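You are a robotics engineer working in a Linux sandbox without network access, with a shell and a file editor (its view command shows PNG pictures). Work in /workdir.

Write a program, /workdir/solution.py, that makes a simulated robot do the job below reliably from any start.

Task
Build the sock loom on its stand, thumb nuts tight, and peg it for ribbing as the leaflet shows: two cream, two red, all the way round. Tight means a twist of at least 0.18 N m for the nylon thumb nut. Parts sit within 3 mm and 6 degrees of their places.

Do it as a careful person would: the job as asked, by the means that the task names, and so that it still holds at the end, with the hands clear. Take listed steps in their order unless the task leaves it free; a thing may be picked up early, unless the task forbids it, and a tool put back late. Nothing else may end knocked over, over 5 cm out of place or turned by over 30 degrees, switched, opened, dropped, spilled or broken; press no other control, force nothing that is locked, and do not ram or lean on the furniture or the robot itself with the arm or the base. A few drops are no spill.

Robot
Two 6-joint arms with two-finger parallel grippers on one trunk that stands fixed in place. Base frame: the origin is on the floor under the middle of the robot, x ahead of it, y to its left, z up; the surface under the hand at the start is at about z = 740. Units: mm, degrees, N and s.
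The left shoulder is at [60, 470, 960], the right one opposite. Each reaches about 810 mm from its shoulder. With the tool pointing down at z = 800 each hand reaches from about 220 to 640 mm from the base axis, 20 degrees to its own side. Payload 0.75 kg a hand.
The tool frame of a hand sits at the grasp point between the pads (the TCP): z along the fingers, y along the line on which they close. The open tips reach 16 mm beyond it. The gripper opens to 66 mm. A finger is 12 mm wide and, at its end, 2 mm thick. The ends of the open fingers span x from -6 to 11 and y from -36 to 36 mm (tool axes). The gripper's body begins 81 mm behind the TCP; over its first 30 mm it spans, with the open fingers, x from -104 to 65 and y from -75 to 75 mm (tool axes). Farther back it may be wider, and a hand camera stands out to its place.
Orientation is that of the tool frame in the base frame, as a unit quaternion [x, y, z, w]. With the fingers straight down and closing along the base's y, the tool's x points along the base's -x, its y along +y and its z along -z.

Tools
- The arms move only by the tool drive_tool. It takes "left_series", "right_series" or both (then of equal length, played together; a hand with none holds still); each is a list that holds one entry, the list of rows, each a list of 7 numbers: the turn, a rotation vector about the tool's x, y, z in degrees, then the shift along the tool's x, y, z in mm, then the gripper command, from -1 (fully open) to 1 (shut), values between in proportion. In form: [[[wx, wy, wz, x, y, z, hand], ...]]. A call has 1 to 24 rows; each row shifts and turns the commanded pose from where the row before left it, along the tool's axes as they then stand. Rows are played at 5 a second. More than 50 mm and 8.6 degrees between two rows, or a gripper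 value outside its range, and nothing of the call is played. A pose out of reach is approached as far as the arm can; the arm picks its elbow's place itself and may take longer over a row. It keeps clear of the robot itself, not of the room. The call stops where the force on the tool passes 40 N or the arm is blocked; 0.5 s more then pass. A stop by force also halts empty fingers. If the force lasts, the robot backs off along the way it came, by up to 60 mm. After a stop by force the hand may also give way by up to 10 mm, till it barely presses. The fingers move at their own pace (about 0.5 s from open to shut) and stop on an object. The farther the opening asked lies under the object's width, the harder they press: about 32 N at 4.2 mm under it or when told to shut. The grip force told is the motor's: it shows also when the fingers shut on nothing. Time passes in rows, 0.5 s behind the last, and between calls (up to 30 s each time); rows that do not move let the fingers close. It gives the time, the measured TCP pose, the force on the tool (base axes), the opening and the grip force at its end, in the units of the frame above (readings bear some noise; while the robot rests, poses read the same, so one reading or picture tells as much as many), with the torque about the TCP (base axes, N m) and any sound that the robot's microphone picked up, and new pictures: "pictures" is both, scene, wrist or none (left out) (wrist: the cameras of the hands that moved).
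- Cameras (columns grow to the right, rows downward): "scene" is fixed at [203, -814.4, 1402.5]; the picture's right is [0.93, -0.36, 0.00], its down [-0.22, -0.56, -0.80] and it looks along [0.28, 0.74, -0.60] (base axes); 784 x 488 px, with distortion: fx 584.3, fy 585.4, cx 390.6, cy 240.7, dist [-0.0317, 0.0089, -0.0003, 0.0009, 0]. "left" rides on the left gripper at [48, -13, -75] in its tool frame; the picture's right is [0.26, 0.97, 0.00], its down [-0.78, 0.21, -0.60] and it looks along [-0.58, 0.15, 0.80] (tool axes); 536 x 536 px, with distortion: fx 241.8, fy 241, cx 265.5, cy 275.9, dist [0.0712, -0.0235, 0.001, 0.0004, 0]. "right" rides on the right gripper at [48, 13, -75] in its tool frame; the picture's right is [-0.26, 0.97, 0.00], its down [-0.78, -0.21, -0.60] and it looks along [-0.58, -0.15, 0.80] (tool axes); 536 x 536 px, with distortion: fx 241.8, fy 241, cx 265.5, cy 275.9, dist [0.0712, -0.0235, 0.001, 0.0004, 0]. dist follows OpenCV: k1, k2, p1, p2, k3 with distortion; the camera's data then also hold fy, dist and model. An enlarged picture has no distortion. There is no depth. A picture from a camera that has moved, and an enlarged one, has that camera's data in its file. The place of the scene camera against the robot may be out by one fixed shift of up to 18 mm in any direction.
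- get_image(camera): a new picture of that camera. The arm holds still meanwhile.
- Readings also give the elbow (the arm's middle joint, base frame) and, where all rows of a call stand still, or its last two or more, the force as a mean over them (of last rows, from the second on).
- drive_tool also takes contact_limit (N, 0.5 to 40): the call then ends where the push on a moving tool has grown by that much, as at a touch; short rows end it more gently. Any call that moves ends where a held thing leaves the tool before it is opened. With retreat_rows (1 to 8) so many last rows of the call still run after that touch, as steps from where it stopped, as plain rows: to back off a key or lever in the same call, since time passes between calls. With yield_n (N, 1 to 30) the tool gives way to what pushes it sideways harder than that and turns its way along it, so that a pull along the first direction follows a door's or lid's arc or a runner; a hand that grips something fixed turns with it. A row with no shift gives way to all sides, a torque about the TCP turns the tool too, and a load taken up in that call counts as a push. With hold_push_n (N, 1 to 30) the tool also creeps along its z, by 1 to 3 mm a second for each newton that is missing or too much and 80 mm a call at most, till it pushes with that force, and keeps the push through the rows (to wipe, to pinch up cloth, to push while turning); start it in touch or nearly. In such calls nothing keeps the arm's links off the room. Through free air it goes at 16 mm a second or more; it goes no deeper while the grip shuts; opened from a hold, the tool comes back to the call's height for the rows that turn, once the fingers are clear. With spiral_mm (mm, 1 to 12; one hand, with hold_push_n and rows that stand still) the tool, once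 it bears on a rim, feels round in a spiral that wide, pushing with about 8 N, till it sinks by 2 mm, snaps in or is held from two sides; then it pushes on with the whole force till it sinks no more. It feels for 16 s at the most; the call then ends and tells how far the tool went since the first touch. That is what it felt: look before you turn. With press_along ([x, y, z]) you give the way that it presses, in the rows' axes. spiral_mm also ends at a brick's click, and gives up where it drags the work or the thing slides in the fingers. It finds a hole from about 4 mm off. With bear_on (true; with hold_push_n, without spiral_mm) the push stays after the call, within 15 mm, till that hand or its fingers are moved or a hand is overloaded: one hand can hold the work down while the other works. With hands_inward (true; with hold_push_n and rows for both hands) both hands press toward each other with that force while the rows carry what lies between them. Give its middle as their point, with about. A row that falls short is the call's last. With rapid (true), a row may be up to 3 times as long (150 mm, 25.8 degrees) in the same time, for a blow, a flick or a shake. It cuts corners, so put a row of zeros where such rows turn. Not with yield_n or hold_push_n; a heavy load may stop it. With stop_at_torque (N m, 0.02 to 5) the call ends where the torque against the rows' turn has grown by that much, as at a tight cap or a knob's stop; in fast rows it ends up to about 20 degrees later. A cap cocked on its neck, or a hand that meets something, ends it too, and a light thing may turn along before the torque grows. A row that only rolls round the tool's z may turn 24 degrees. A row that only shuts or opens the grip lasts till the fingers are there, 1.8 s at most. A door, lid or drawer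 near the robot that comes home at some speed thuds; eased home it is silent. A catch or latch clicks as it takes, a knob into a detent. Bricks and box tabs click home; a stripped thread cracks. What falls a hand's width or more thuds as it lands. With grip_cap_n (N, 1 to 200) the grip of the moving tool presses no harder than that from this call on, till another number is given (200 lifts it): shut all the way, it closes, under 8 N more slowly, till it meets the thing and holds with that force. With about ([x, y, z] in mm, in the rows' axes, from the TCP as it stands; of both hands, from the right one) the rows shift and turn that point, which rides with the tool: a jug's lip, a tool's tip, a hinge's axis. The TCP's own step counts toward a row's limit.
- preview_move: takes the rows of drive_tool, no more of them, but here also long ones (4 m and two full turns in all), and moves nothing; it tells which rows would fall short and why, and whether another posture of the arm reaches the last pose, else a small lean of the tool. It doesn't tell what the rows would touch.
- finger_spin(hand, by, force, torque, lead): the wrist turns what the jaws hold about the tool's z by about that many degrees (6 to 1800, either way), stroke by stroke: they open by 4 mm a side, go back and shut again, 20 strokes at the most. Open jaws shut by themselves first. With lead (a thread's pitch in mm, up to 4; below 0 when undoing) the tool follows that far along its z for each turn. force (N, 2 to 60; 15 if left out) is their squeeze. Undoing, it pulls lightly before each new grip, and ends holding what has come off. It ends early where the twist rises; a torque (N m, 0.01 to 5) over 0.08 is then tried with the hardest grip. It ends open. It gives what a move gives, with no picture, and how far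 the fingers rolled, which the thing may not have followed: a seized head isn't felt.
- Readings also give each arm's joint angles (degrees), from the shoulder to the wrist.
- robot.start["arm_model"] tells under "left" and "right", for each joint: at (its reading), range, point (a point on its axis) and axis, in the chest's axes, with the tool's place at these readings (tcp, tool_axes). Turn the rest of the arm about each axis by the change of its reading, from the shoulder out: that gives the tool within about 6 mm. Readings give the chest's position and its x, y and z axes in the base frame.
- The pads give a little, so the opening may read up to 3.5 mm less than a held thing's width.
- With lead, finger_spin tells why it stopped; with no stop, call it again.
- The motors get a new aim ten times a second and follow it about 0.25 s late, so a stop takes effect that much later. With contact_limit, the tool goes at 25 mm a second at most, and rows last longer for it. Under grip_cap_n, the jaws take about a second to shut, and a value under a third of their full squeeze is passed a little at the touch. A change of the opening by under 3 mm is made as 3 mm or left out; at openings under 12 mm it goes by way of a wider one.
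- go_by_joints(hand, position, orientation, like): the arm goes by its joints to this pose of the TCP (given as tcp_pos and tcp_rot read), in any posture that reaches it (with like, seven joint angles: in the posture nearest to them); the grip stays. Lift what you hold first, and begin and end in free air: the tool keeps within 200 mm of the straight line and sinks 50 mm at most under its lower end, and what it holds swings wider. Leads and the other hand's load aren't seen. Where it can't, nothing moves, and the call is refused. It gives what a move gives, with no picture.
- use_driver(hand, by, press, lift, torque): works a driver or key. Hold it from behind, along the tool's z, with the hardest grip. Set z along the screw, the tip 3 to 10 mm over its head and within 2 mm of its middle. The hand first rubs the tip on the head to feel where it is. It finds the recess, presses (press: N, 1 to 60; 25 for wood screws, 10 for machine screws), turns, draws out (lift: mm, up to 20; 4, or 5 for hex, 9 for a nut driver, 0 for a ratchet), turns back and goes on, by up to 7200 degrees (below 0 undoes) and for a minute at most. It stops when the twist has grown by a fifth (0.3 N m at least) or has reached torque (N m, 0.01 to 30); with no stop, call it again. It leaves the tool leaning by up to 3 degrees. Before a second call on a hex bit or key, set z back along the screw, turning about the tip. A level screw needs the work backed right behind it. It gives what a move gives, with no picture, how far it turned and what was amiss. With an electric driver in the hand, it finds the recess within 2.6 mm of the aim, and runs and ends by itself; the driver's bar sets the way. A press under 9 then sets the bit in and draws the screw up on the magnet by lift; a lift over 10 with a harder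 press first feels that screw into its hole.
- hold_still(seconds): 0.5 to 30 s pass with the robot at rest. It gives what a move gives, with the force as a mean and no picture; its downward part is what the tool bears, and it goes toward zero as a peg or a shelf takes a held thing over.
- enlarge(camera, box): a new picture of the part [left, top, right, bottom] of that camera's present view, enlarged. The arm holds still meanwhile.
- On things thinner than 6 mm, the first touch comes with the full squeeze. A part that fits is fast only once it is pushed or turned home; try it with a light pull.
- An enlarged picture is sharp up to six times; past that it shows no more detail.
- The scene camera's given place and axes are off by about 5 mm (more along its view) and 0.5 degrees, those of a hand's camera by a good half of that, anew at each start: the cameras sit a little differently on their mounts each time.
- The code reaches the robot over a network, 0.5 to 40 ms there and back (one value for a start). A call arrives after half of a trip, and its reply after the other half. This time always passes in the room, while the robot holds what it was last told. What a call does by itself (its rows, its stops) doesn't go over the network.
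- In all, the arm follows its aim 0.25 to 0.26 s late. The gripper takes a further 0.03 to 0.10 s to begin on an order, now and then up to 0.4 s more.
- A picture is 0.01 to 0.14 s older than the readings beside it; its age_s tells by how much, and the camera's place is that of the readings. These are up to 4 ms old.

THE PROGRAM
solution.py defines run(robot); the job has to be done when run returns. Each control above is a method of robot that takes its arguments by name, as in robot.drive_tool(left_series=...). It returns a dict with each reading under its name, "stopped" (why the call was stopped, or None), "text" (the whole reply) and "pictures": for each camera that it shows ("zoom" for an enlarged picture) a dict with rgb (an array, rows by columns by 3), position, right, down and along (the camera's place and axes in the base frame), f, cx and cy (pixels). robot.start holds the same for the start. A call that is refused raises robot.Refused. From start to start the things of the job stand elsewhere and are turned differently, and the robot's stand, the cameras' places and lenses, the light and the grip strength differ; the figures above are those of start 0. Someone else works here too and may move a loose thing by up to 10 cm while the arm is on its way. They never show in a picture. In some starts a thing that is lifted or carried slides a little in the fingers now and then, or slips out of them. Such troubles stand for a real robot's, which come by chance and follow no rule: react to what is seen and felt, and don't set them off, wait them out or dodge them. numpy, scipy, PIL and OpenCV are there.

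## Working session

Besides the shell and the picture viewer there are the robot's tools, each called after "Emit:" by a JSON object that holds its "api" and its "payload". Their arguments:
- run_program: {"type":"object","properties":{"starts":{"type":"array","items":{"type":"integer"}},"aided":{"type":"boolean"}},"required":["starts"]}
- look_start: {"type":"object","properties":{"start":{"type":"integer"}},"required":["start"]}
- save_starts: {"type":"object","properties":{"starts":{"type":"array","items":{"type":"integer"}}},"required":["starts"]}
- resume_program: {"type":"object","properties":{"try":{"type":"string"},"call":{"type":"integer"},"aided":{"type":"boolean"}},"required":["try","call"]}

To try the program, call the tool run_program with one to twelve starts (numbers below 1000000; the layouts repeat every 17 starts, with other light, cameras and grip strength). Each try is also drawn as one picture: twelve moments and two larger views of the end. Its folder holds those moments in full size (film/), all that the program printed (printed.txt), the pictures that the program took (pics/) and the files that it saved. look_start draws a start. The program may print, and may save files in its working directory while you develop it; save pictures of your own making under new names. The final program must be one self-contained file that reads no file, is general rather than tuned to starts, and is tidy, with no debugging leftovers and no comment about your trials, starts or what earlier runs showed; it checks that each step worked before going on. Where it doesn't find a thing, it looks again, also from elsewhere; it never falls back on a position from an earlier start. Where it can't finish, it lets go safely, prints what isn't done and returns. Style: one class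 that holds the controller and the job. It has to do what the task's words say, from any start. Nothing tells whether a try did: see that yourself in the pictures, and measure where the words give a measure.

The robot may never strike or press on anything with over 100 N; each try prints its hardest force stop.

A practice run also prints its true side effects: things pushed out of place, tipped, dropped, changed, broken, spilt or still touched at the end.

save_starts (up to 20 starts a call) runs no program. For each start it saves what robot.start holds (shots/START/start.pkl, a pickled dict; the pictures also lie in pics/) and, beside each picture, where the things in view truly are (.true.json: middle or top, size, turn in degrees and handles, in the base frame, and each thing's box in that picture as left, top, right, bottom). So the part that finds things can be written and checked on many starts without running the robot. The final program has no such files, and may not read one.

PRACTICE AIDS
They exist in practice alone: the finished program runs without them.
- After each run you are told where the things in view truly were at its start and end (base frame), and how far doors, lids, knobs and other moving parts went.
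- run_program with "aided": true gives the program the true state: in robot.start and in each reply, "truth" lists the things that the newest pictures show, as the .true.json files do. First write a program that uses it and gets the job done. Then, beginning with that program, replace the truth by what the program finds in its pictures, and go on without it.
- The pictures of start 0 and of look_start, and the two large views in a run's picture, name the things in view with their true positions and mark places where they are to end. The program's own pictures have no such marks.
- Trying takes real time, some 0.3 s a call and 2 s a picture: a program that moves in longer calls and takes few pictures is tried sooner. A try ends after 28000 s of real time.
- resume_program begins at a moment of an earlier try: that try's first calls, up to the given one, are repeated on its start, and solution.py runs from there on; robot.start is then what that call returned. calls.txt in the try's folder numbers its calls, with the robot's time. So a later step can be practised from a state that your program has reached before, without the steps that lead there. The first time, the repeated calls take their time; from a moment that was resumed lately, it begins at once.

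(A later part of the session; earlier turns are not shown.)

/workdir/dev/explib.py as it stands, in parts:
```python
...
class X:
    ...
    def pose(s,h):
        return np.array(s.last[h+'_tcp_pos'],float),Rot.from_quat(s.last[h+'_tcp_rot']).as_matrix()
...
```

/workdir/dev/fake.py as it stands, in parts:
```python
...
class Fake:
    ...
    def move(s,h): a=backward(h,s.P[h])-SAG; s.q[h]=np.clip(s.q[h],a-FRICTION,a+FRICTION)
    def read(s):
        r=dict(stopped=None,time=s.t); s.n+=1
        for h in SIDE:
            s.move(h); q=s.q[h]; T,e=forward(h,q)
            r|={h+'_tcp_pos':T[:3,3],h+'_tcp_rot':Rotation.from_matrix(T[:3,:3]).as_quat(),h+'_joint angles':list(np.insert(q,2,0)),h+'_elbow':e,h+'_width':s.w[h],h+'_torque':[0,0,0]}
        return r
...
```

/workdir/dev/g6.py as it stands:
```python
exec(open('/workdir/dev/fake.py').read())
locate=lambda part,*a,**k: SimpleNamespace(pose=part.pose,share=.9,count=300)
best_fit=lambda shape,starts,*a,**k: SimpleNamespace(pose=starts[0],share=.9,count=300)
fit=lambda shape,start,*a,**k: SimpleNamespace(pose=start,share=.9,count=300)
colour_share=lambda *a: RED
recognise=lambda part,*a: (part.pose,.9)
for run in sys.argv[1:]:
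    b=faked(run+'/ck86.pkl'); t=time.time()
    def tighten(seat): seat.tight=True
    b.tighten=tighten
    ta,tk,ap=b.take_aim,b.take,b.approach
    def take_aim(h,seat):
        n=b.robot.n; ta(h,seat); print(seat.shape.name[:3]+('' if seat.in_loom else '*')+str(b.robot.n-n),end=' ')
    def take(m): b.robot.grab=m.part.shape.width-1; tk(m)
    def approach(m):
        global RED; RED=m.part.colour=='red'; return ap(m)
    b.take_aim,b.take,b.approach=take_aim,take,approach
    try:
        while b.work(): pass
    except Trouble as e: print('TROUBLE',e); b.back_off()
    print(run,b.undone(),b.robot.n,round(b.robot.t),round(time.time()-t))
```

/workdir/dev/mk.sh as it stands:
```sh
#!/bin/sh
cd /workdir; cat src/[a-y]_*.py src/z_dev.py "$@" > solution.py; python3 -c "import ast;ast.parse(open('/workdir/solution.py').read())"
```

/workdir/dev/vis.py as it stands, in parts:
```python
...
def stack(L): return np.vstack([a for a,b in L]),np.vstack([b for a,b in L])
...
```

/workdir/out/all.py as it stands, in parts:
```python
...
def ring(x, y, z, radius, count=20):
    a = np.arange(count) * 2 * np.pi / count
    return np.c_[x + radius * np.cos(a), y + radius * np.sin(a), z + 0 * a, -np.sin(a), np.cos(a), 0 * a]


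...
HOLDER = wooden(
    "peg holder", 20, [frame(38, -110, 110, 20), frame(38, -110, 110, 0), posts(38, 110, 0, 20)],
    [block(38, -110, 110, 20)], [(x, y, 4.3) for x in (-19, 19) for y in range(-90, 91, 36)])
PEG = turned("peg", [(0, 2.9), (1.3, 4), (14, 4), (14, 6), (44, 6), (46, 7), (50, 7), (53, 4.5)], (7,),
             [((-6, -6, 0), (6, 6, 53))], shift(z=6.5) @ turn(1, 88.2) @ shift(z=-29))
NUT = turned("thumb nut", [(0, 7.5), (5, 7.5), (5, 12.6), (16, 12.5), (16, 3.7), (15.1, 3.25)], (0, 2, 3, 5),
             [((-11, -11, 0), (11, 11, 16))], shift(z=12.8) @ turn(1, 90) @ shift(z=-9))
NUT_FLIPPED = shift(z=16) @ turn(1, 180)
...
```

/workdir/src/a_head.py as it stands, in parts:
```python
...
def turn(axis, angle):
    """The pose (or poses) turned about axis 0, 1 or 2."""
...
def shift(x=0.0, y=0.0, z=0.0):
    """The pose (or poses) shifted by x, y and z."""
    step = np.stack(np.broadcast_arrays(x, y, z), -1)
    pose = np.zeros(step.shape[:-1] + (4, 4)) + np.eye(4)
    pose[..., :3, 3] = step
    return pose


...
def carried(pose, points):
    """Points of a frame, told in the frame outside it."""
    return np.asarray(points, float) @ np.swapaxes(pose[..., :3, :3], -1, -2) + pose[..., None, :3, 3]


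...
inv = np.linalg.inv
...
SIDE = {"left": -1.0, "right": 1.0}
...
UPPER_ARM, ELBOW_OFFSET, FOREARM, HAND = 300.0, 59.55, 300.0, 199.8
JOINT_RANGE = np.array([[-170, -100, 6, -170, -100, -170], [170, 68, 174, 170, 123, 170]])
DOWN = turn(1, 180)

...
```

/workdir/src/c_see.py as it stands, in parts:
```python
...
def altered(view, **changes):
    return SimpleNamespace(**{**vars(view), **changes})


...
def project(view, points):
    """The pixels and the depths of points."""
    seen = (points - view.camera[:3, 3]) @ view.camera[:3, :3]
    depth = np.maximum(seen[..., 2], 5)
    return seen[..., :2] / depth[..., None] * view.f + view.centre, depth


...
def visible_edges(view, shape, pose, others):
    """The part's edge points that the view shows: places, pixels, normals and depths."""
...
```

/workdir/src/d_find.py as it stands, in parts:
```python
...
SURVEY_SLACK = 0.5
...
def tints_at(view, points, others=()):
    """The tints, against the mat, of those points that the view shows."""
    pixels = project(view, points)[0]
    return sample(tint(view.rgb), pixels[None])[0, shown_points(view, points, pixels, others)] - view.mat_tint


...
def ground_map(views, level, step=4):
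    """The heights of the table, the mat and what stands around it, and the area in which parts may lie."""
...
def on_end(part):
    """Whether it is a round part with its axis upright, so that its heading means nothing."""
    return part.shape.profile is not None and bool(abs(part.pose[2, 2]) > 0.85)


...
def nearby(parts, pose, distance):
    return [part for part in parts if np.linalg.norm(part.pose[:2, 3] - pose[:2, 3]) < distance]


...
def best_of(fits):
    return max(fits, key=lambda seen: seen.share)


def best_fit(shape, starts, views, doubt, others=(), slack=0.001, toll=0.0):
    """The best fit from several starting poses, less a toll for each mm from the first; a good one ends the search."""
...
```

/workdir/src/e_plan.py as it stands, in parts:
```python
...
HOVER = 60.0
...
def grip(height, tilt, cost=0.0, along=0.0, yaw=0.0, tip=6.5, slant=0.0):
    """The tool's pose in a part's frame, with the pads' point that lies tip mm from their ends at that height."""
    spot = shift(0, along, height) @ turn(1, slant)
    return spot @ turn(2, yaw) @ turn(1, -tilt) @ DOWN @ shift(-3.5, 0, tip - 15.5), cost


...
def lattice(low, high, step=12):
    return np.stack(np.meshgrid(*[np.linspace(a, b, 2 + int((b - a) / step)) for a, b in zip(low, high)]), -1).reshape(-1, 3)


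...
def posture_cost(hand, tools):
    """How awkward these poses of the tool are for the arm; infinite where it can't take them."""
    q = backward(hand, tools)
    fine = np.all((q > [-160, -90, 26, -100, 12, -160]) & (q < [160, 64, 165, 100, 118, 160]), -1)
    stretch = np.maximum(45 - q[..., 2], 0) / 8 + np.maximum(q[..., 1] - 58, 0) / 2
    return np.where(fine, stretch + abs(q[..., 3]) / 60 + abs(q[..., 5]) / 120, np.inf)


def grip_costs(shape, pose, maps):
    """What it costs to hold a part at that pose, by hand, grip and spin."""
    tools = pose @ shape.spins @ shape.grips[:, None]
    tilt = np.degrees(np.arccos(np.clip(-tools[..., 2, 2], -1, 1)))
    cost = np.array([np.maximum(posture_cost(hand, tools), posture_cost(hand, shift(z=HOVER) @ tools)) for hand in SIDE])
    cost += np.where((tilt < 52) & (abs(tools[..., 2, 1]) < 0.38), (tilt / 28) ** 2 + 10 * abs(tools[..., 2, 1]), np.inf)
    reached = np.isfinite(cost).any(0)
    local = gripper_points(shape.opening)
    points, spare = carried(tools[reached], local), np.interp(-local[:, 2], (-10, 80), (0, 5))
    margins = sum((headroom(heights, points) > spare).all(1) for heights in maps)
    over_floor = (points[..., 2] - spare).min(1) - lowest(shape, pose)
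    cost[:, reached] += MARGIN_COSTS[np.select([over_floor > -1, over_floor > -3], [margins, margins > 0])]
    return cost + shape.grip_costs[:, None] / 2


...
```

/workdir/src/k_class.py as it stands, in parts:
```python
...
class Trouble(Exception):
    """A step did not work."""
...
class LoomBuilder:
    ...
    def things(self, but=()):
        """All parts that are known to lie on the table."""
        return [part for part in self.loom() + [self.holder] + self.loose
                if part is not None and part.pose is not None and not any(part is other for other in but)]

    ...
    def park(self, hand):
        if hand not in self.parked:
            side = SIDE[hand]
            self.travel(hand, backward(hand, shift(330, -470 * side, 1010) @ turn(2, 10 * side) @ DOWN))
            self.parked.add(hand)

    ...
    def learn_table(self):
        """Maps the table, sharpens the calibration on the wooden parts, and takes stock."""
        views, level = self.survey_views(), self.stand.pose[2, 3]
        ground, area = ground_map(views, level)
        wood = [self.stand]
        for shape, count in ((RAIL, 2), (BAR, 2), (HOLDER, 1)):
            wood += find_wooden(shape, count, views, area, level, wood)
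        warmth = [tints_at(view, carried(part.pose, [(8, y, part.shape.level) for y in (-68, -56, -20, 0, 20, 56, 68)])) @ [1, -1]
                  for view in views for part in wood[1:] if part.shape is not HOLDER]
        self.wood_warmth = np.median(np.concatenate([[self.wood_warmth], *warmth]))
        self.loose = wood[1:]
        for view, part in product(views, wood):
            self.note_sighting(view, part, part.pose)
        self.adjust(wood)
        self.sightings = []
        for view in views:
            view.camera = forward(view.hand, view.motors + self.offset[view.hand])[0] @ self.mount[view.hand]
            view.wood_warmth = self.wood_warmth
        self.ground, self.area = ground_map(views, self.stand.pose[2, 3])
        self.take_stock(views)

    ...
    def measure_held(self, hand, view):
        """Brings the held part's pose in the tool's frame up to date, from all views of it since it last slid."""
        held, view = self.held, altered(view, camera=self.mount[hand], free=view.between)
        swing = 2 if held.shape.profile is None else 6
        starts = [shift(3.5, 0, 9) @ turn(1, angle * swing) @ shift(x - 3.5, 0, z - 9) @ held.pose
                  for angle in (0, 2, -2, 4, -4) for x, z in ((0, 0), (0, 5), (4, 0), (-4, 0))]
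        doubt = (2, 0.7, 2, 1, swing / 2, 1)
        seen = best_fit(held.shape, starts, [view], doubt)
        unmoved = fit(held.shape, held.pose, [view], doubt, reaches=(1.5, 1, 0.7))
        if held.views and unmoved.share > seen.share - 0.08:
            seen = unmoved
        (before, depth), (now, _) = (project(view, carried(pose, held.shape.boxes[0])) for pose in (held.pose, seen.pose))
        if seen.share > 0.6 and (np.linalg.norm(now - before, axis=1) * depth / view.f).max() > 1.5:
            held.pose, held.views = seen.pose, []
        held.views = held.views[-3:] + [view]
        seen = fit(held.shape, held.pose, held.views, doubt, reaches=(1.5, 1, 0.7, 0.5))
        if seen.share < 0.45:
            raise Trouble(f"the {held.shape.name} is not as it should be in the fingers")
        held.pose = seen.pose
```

```bash
cd /workdir; python3 - <<'E'
p='src/k_class.py'; s=open(p).read()
old='''        swing = 2 if held.shape.profile is None else 6
'''
new='''        swing, least = (2, 0.6) if held.shape.profile is None else (6, 0.45)
'''
assert old in s; s=s.replace(old,new)
old='''        if seen.share < 0.45:
            raise Trouble(f"the {held.shape.name} is not as'''
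new='''        if seen.share < least:
            raise Trouble(f"the {held.shape.name} is not as'''
assert old in s; s=s.replace(old,new)
open(p,'w').write(s)
E
cat src/[a-y]_*.py > out/final.py; python3 -m pyflakes out/final.py 2>&1 | head; awk 'length>120{print FILENAME":"FNR": "length}' src/[a-y]_*.py | wc -l;  awk 'length>120{print FILENAME":"FNR": "length": "$0}' src/[a-y]_*.py; python3 - <<'E'
import ast,collections,re
src=open('/workdir/out/final.py').read(); t=ast.parse(src)
words=collections.Counter(re.findall(r'[A-Za-z_]\w*',src))
defs=[n.name for n in ast.walk(t) if isinstance(n,(ast.FunctionDef,ast.ClassDef))]+[x.id for n in t.body if isinstance(n,ast.Assign) for g in n.targets for x in ast.walk(g) if isinstance(x,ast.Name)]
print([d for d in defs if words[d]<2])
for f in ast.walk(t):
    if isinstance(f,ast.FunctionDef):
        st={n.id for n in ast.walk(f) if isinstance(n,ast.Name) and isinstance(n.ctx,ast.Store)}|{a.arg for a in f.args.args}
        ld={n.id for n in ast.walk(f) if isinstance(n,ast.Name) and isinstance(n.ctx,ast.Load)}
        if st-ld-{'_','self'}: print(f.name,st-ld)
E
```

```text
python3.13: No module named pyflakes
26
src/c_see.py:73: 122:     before, here, after = (np.linalg.norm(part / level, axis=2) for part in (slope[:, :-2], slope[:, 1:-1], slope[:, 2:]))
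src/c_see.py:98: 122:                 pull = np.c_[normals, -((pixels - view.centre) * normals).sum(1) / view.f] * scale @ view.camera[:3, :3].T
src/c_see.py:101: 128:                                   pull, np.radians(np.cross(points - result.pose[:3, 3], pull)), np.kron(own, normals * scale)])
src/d_find.py:90: 126:         if ((local > other.shape.boxes[:, 0] - [2, 2, -2]) & (local < other.shape.boxes[:, 1] + [2, 2, -2])).all(2).sum() > 9:
src/d_find.py:138: 124:                 yield score - 0.2, [spot @ turn(2, end) @ shift(along) @ PEG.lying for end in (0, 180) for along in (-4, 2)]
src/d_find.py:143: 123:     body = carried(part.pose, [(0, 0, z) for z in range(17, 51, 3)] if part.shape is PEG else ring(0, 0, 13, 8, 12)[:, :3])
src/d_find.py:159: 125:     return fit(part.shape, part.pose, views, [*doubt, 0.7, 0.7, 0.01 if on_end(part) else 10], others, reaches, SURVEY_SLACK)
src/d_find.py:239: 129:     starts = [shift(x, y) @ part.pose for x, y in ((0, 0), (5, 0), (-5, 0), (0, 5), (0, -5), (6, 6), (-6, 6), (6, -6), (-6, -6))]
src/d_find.py:267: 123:     return [altered(nut, pose=spot @ way) for way in (np.eye(4), NUT_FLIPPED, *turn(2, np.arange(0, 360, 60)) @ NUT.lying)]
src/e_plan.py:33: 127:          + [grip(17, tilt, 30, along, yaw, 3, slant) for slant, tilt in SLANTS for along in (-14, 0, 14) for yaw in (90, -90)])
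src/e_plan.py:37: 129:          + [grip(12, tilt, 30 + abs(along) / 20, along, 90, 3, slant) for slant, tilt in SLANTS for along in range(-64, 65, 16)])
src/e_plan.py:39: 123:          [grip(height, tilt, cost) for tilt in TILTS for height, cost in ((41, 0), (47, 1.5))] + [grip(42, 45, 1.5, tip=3)]
src/e_plan.py:48: 125:     return np.stack(np.meshgrid(*[np.linspace(a, b, 2 + int((b - a) / step)) for a, b in zip(low, high)]), -1).reshape(-1, 3)
src/e_plan.py:85: 121:     cost = np.array([np.maximum(posture_cost(hand, tools), posture_cost(hand, shift(z=HOVER) @ tools)) for hand in SIDE])
src/e_plan.py:86: 121:     cost += np.where((tilt < 52) & (abs(tools[..., 2, 1]) < 0.38), (tilt / 28) ** 2 + 10 * abs(tools[..., 2, 1]), np.inf)
src/k_class.py:167: 121:         fine = np.vstack([np.linspace(a, b, 20, endpoint=False) for a, b in zip([start, *ends], [*ends, goal])] + [goal])
src/k_class.py:212: 131:         points = np.vstack([carried(part.pose, lattice(*(part.shape.boxes[0] + [[-margin, -margin, 0], [margin, margin, 0]]), 300))
src/k_class.py:271: 130:         warmth = [tints_at(view, carried(part.pose, [(8, y, part.shape.level) for y in (-68, -56, -20, 0, 20, 56, 68)])) @ [1, -1]
src/k_class.py:343: 121:             seen = best_of([seen, best_fit(whole.shape, [pose for pose, _ in starts], views, doubt, slack=SURVEY_SLACK)])
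src/k_class.py:352: 127:         seen = best_fit(shape, starts, views, (0.6, 0.6, 4, 2, 2, 0.01) if on_end(seat) else (2, 2, 3, 2, 2, 2), others, slack)
src/k_class.py:383: 122:         normals = visible_edges(view, whole.shape, whole.pose, hiding + nearby(self.things(but=wood), whole.pose, 250))[2]
src/k_class.py:388: 130:         seen = fit(part.shape, part.pose, [view], (0.5, 0.5, 0.1, 0.1, 0.1, 0.3), hiding + self.things(but=[part]), (1.5, 1, 0.7))
src/k_class.py:389: 128:         return (inv(self.stand.pose) @ (seen.pose - part.pose))[:2, 3] * (1 if seen.share > 0.6 and seen.count > 25 else np.nan)
src/k_class.py:419: 122:         (before, depth), (now, _) = (project(view, carried(pose, held.shape.boxes[0])) for pose in (held.pose, seen.pose))
src/l_job.py:82: 128:         self.held = SimpleNamespace(shape=shape, pose=inv(move.leave), grip=move.leave, origin=goal @ inv(move.leave), views=[])
src/l_job.py:322: 128:         for action in [self.back_off] * troubled + [lambda: self.park(self.busy), *(partial(self.park, hand) for hand in SIDE)]:
['run', '__init__', 'JOINT_RANGE']
learn_table {'ground'}
```

```bash
cd /workdir; cp out/final.py out/final_before_tidy.py; python3 - <<'E'
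def sub(p,*pairs):
    s=open('src/'+p).read()
    for a,b in pairs:
        assert s.count(a)==1,(p,a); s=s.replace(a,b)
    open('src/'+p,'w').write(s)
sub('a_head.py',("JOINT_RANGE = np.array([[-170, -100, 6, -170, -100, -170], [170, 68, 174, 170, 123, 170]])\n",""))
sub('c_see.py',
("""    before, here, after = (np.linalg.norm(part / level, axis=2) for part in (slope[:, :-2], slope[:, 1:-1], slope[:, 2:]))
""","""    before, here, after = (np.linalg.norm(part / level, axis=2)
                           for part in (slope[:, :-2], slope[:, 1:-1], slope[:, 2:]))
"""),
("""                pull = np.c_[normals, -((pixels - view.centre) * normals).sum(1) / view.f] * scale @ view.camera[:3, :3].T
""","""                inward = -((pixels - view.centre) * normals).sum(1) / view.f
                pull = np.c_[normals, inward] * scale @ view.camera[:3, :3].T
                twist = np.radians(np.cross(points - result.pose[:3, 3], pull))
"""),
("""                                  pull, np.radians(np.cross(points - result.pose[:3, 3], pull)), np.kron(own, normals * scale)])
""","""                                  pull, twist, np.kron(own, normals * scale)])
"""))
sub('d_find.py',
("""        if ((local > other.shape.boxes[:, 0] - [2, 2, -2]) & (local < other.shape.boxes[:, 1] + [2, 2, -2])).all(2).sum() > 9:
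""","""        inside = (local > other.shape.boxes[:, 0] - [2, 2, -2]) & (local < other.shape.boxes[:, 1] + [2, 2, -2])
        if inside.all(2).sum() > 9:
"""),
("""                yield score - 0.2, [spot @ turn(2, end) @ shift(along) @ PEG.lying for end in (0, 180) for along in (-4, 2)]
""","""                yield score - 0.2, [spot @ turn(2, end) @ shift(along) @ PEG.lying
                                    for end in (0, 180) for along in (-4, 2)]
"""),
("""    body = carried(part.pose, [(0, 0, z) for z in range(17, 51, 3)] if part.shape is PEG else ring(0, 0, 13, 8, 12)[:, :3])
    values = []
""","""    marks = [(0, 0, z) for z in range(17, 51, 3)] if part.shape is PEG else ring(0, 0, 13, 8, 12)[:, :3]
    body, values = carried(part.pose, marks), []
"""),
("""    return fit(part.shape, part.pose, views, [*doubt, 0.7, 0.7, 0.01 if on_end(part) else 10], others, reaches, SURVEY_SLACK)
""","""    doubt = [*doubt, 0.7, 0.7, 0.01 if on_end(part) else 10]
    return fit(part.shape, part.pose, views, doubt, others, reaches, SURVEY_SLACK)
"""),
("""    starts = [shift(x, y) @ part.pose for x, y in ((0, 0), (5, 0), (-5, 0), (0, 5), (0, -5), (6, 6), (-6, 6), (6, -6), (-6, -6))]
""","""    starts = [shift(x, y) @ part.pose
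              for x, y in ((0, 0), (5, 0), (-5, 0), (0, 5), (0, -5), (6, 6), (-6, 6), (6, -6), (-6, -6))]
"""),
("""    return [altered(nut, pose=spot @ way) for way in (np.eye(4), NUT_FLIPPED, *turn(2, np.arange(0, 360, 60)) @ NUT.lying)]
""","""    ways = (np.eye(4), NUT_FLIPPED, *turn(2, np.arange(0, 360, 60)) @ NUT.lying)
    return [altered(nut, pose=spot @ way) for way in ways]
"""))
sub('e_plan.py',
("""         + [grip(17, tilt, 30, along, yaw, 3, slant) for slant, tilt in SLANTS for along in (-14, 0, 14) for yaw in (90, -90)])
""","""         + [grip(17, tilt, 30, along, yaw, 3, slant)
            for slant, tilt in SLANTS for along in (-14, 0, 14) for yaw in (90, -90)])
"""),
("""         + [grip(12, tilt, 30 + abs(along) / 20, along, 90, 3, slant) for slant, tilt in SLANTS for along in range(-64, 65, 16)])
""","""         + [grip(12, tilt, 30 + abs(along) / 20, along, 90, 3, slant)
            for slant, tilt in SLANTS for along in range(-64, 65, 16)])
"""),
("""for height, cost in ((41, 0), (47, 1.5))] + [grip(42, 45, 1.5, tip=3)]
""","""for height, cost in ((41, 0), (47, 1.5))]
         + [grip(42, 45, 1.5, tip=3)]
"""),
("""    return np.stack(np.meshgrid(*[np.linspace(a, b, 2 + int((b - a) / step)) for a, b in zip(low, high)]), -1).reshape(-1, 3)
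""","""    ticks = [np.linspace(a, b, 2 + int((b - a) / step)) for a, b in zip(low, high)]
    return np.stack(np.meshgrid(*ticks), -1).reshape(-1, 3)
"""),
("""    tilt = np.degrees(np.arccos(np.clip(-tools[..., 2, 2], -1, 1)))
    cost = np.array([np.maximum(posture_cost(hand, tools), posture_cost(hand, shift(z=HOVER) @ tools)) for hand in SIDE])
    cost += np.where((tilt < 52) & (abs(tools[..., 2, 1]) < 0.38), (tilt / 28) ** 2 + 10 * abs(tools[..., 2, 1]), np.inf)
""","""    tilt, sideways = np.degrees(np.arccos(np.clip(-tools[..., 2, 2], -1, 1))), abs(tools[..., 2, 1])
    cost = np.array([np.maximum(posture_cost(hand, tools), posture_cost(hand, shift(z=HOVER) @ tools))
                     for hand in SIDE])
    cost += np.where((tilt < 52) & (sideways < 0.38), (tilt / 28) ** 2 + 10 * sideways, np.inf)
"""))
sub('k_class.py',
("""        fine = np.vstack([np.linspace(a, b, 20, endpoint=False) for a, b in zip([start, *ends], [*ends, goal])] + [goal])
""","""        legs = [np.linspace(a, b, 20, endpoint=False) for a, b in zip([start, *ends], [*ends, goal])]
        fine = np.vstack(legs + [goal])
"""),
("""        points = np.vstack([carried(part.pose, lattice(*(part.shape.boxes[0] + [[-margin, -margin, 0], [margin, margin, 0]]), 300))
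                            for part in parts])
""","""        around = [[-margin, -margin, 0], [margin, margin, 0]]
        points = np.vstack([carried(part.pose, lattice(*(part.shape.boxes[0] + around), 300)) for part in parts])
"""),
("""        ground, area = ground_map(views, level)
        wood = [self.stand]
""","""        area, wood = ground_map(views, level)[1], [self.stand]
"""),
("""        warmth = [tints_at(view, carried(part.pose, [(8, y, part.shape.level) for y in (-68, -56, -20, 0, 20, 56, 68)])) @ [1, -1]
                  for view in views for part in wood[1:] if part.shape is not HOLDER]
""","""        spots = [carried(part.pose, [(8, y, part.shape.level) for y in (-68, -56, -20, 0, 20, 56, 68)])
                 for part in wood[1:] if part.shape is not HOLDER]
        warmth = [tints_at(view, points) @ [1, -1] for view in views for points in spots]
"""),
("""            seen = best_of([seen, best_fit(whole.shape, [pose for pose, _ in starts], views, doubt, slack=SURVEY_SLACK)])
""","""            moved = best_fit(whole.shape, [pose for pose, _ in starts], views, doubt, slack=SURVEY_SLACK)
            seen = best_of([seen, moved])
"""),
("""        seen = best_fit(shape, starts, views, (0.6, 0.6, 4, 2, 2, 0.01) if on_end(seat) else (2, 2, 3, 2, 2, 2), others, slack)
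""","""        doubt = (0.6, 0.6, 4, 2, 2, 0.01) if on_end(seat) else (2, 2, 3, 2, 2, 2)
        seen = best_fit(shape, starts, views, doubt, others, slack)
"""),
("""        normals = visible_edges(view, whole.shape, whole.pose, hiding + nearby(self.things(but=wood), whole.pose, 250))[2]
""","""        others = hiding + nearby(self.things(but=wood), whole.pose, 250)
        normals = visible_edges(view, whole.shape, whole.pose, others)[2]
"""),
("""        seen = fit(part.shape, part.pose, [view], (0.5, 0.5, 0.1, 0.1, 0.1, 0.3), hiding + self.things(but=[part]), (1.5, 1, 0.7))
        return (inv(self.stand.pose) @ (seen.pose - part.pose))[:2, 3] * (1 if seen.share > 0.6 and seen.count > 25 else np.nan)
""","""        others = hiding + self.things(but=[part])
        seen = fit(part.shape, part.pose, [view], (0.5, 0.5, 0.1, 0.1, 0.1, 0.3), others, (1.5, 1, 0.7))
        shows = seen.share > 0.6 and seen.count > 25
        return (inv(self.stand.pose) @ (seen.pose - part.pose))[:2, 3] * (1 if shows else np.nan)
"""),
("""        (before, depth), (now, _) = (project(view, carried(pose, held.shape.boxes[0])) for pose in (held.pose, seen.pose))
""","""        before, depth = project(view, carried(held.pose, held.shape.boxes[0]))
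        now = project(view, carried(seen.pose, held.shape.boxes[0]))[0]
"""))
sub('l_job.py',
("""        self.held = SimpleNamespace(shape=shape, pose=inv(move.leave), grip=move.leave, origin=goal @ inv(move.leave), views=[])
""","""        self.held = SimpleNamespace(shape=shape, pose=inv(move.leave), grip=move.leave,
                                    origin=goal @ inv(move.leave), views=[])
"""),
("""        for action in [self.back_off] * troubled + [lambda: self.park(self.busy), *(partial(self.park, hand) for hand in SIDE)]:
""","""        parking = [lambda: self.park(self.busy), *(partial(self.park, hand) for hand in SIDE)]
        for action in [self.back_off] * troubled + parking:
"""))
E
cat src/[a-y]_*.py > out/final.py; awk 'length>120' out/final.py | wc -l; wc -l out/final.py; timeout 400 python3 dev/g6.py 025_start53 025_start63 2>&1 | tail -12 | cut -c1-220
```

```text
0
1644 out/final.py
cro4 cro*1 cro3 rai1 rai1 thu1 thu*1 thu1 thu1 thu2 peg1 peg*2 peg2 peg1 peg1 peg1 peg1 peg1 peg1 peg3 peg4 peg1 peg1 025_start53 [] 386 607 21
cro3 cro*1 cro3 rai1 rai1 thu1 thu*1 thu1 thu1 thu2 peg1 peg1 peg1 peg1 peg1 peg1 peg1 peg1 peg1 peg1 peg1 peg1 025_start63 [] 375 565 15
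```

```bash
cd /workdir; sh dev/mk.sh; cp solution.py out/solution_028.py
```

```text
(no output)
```

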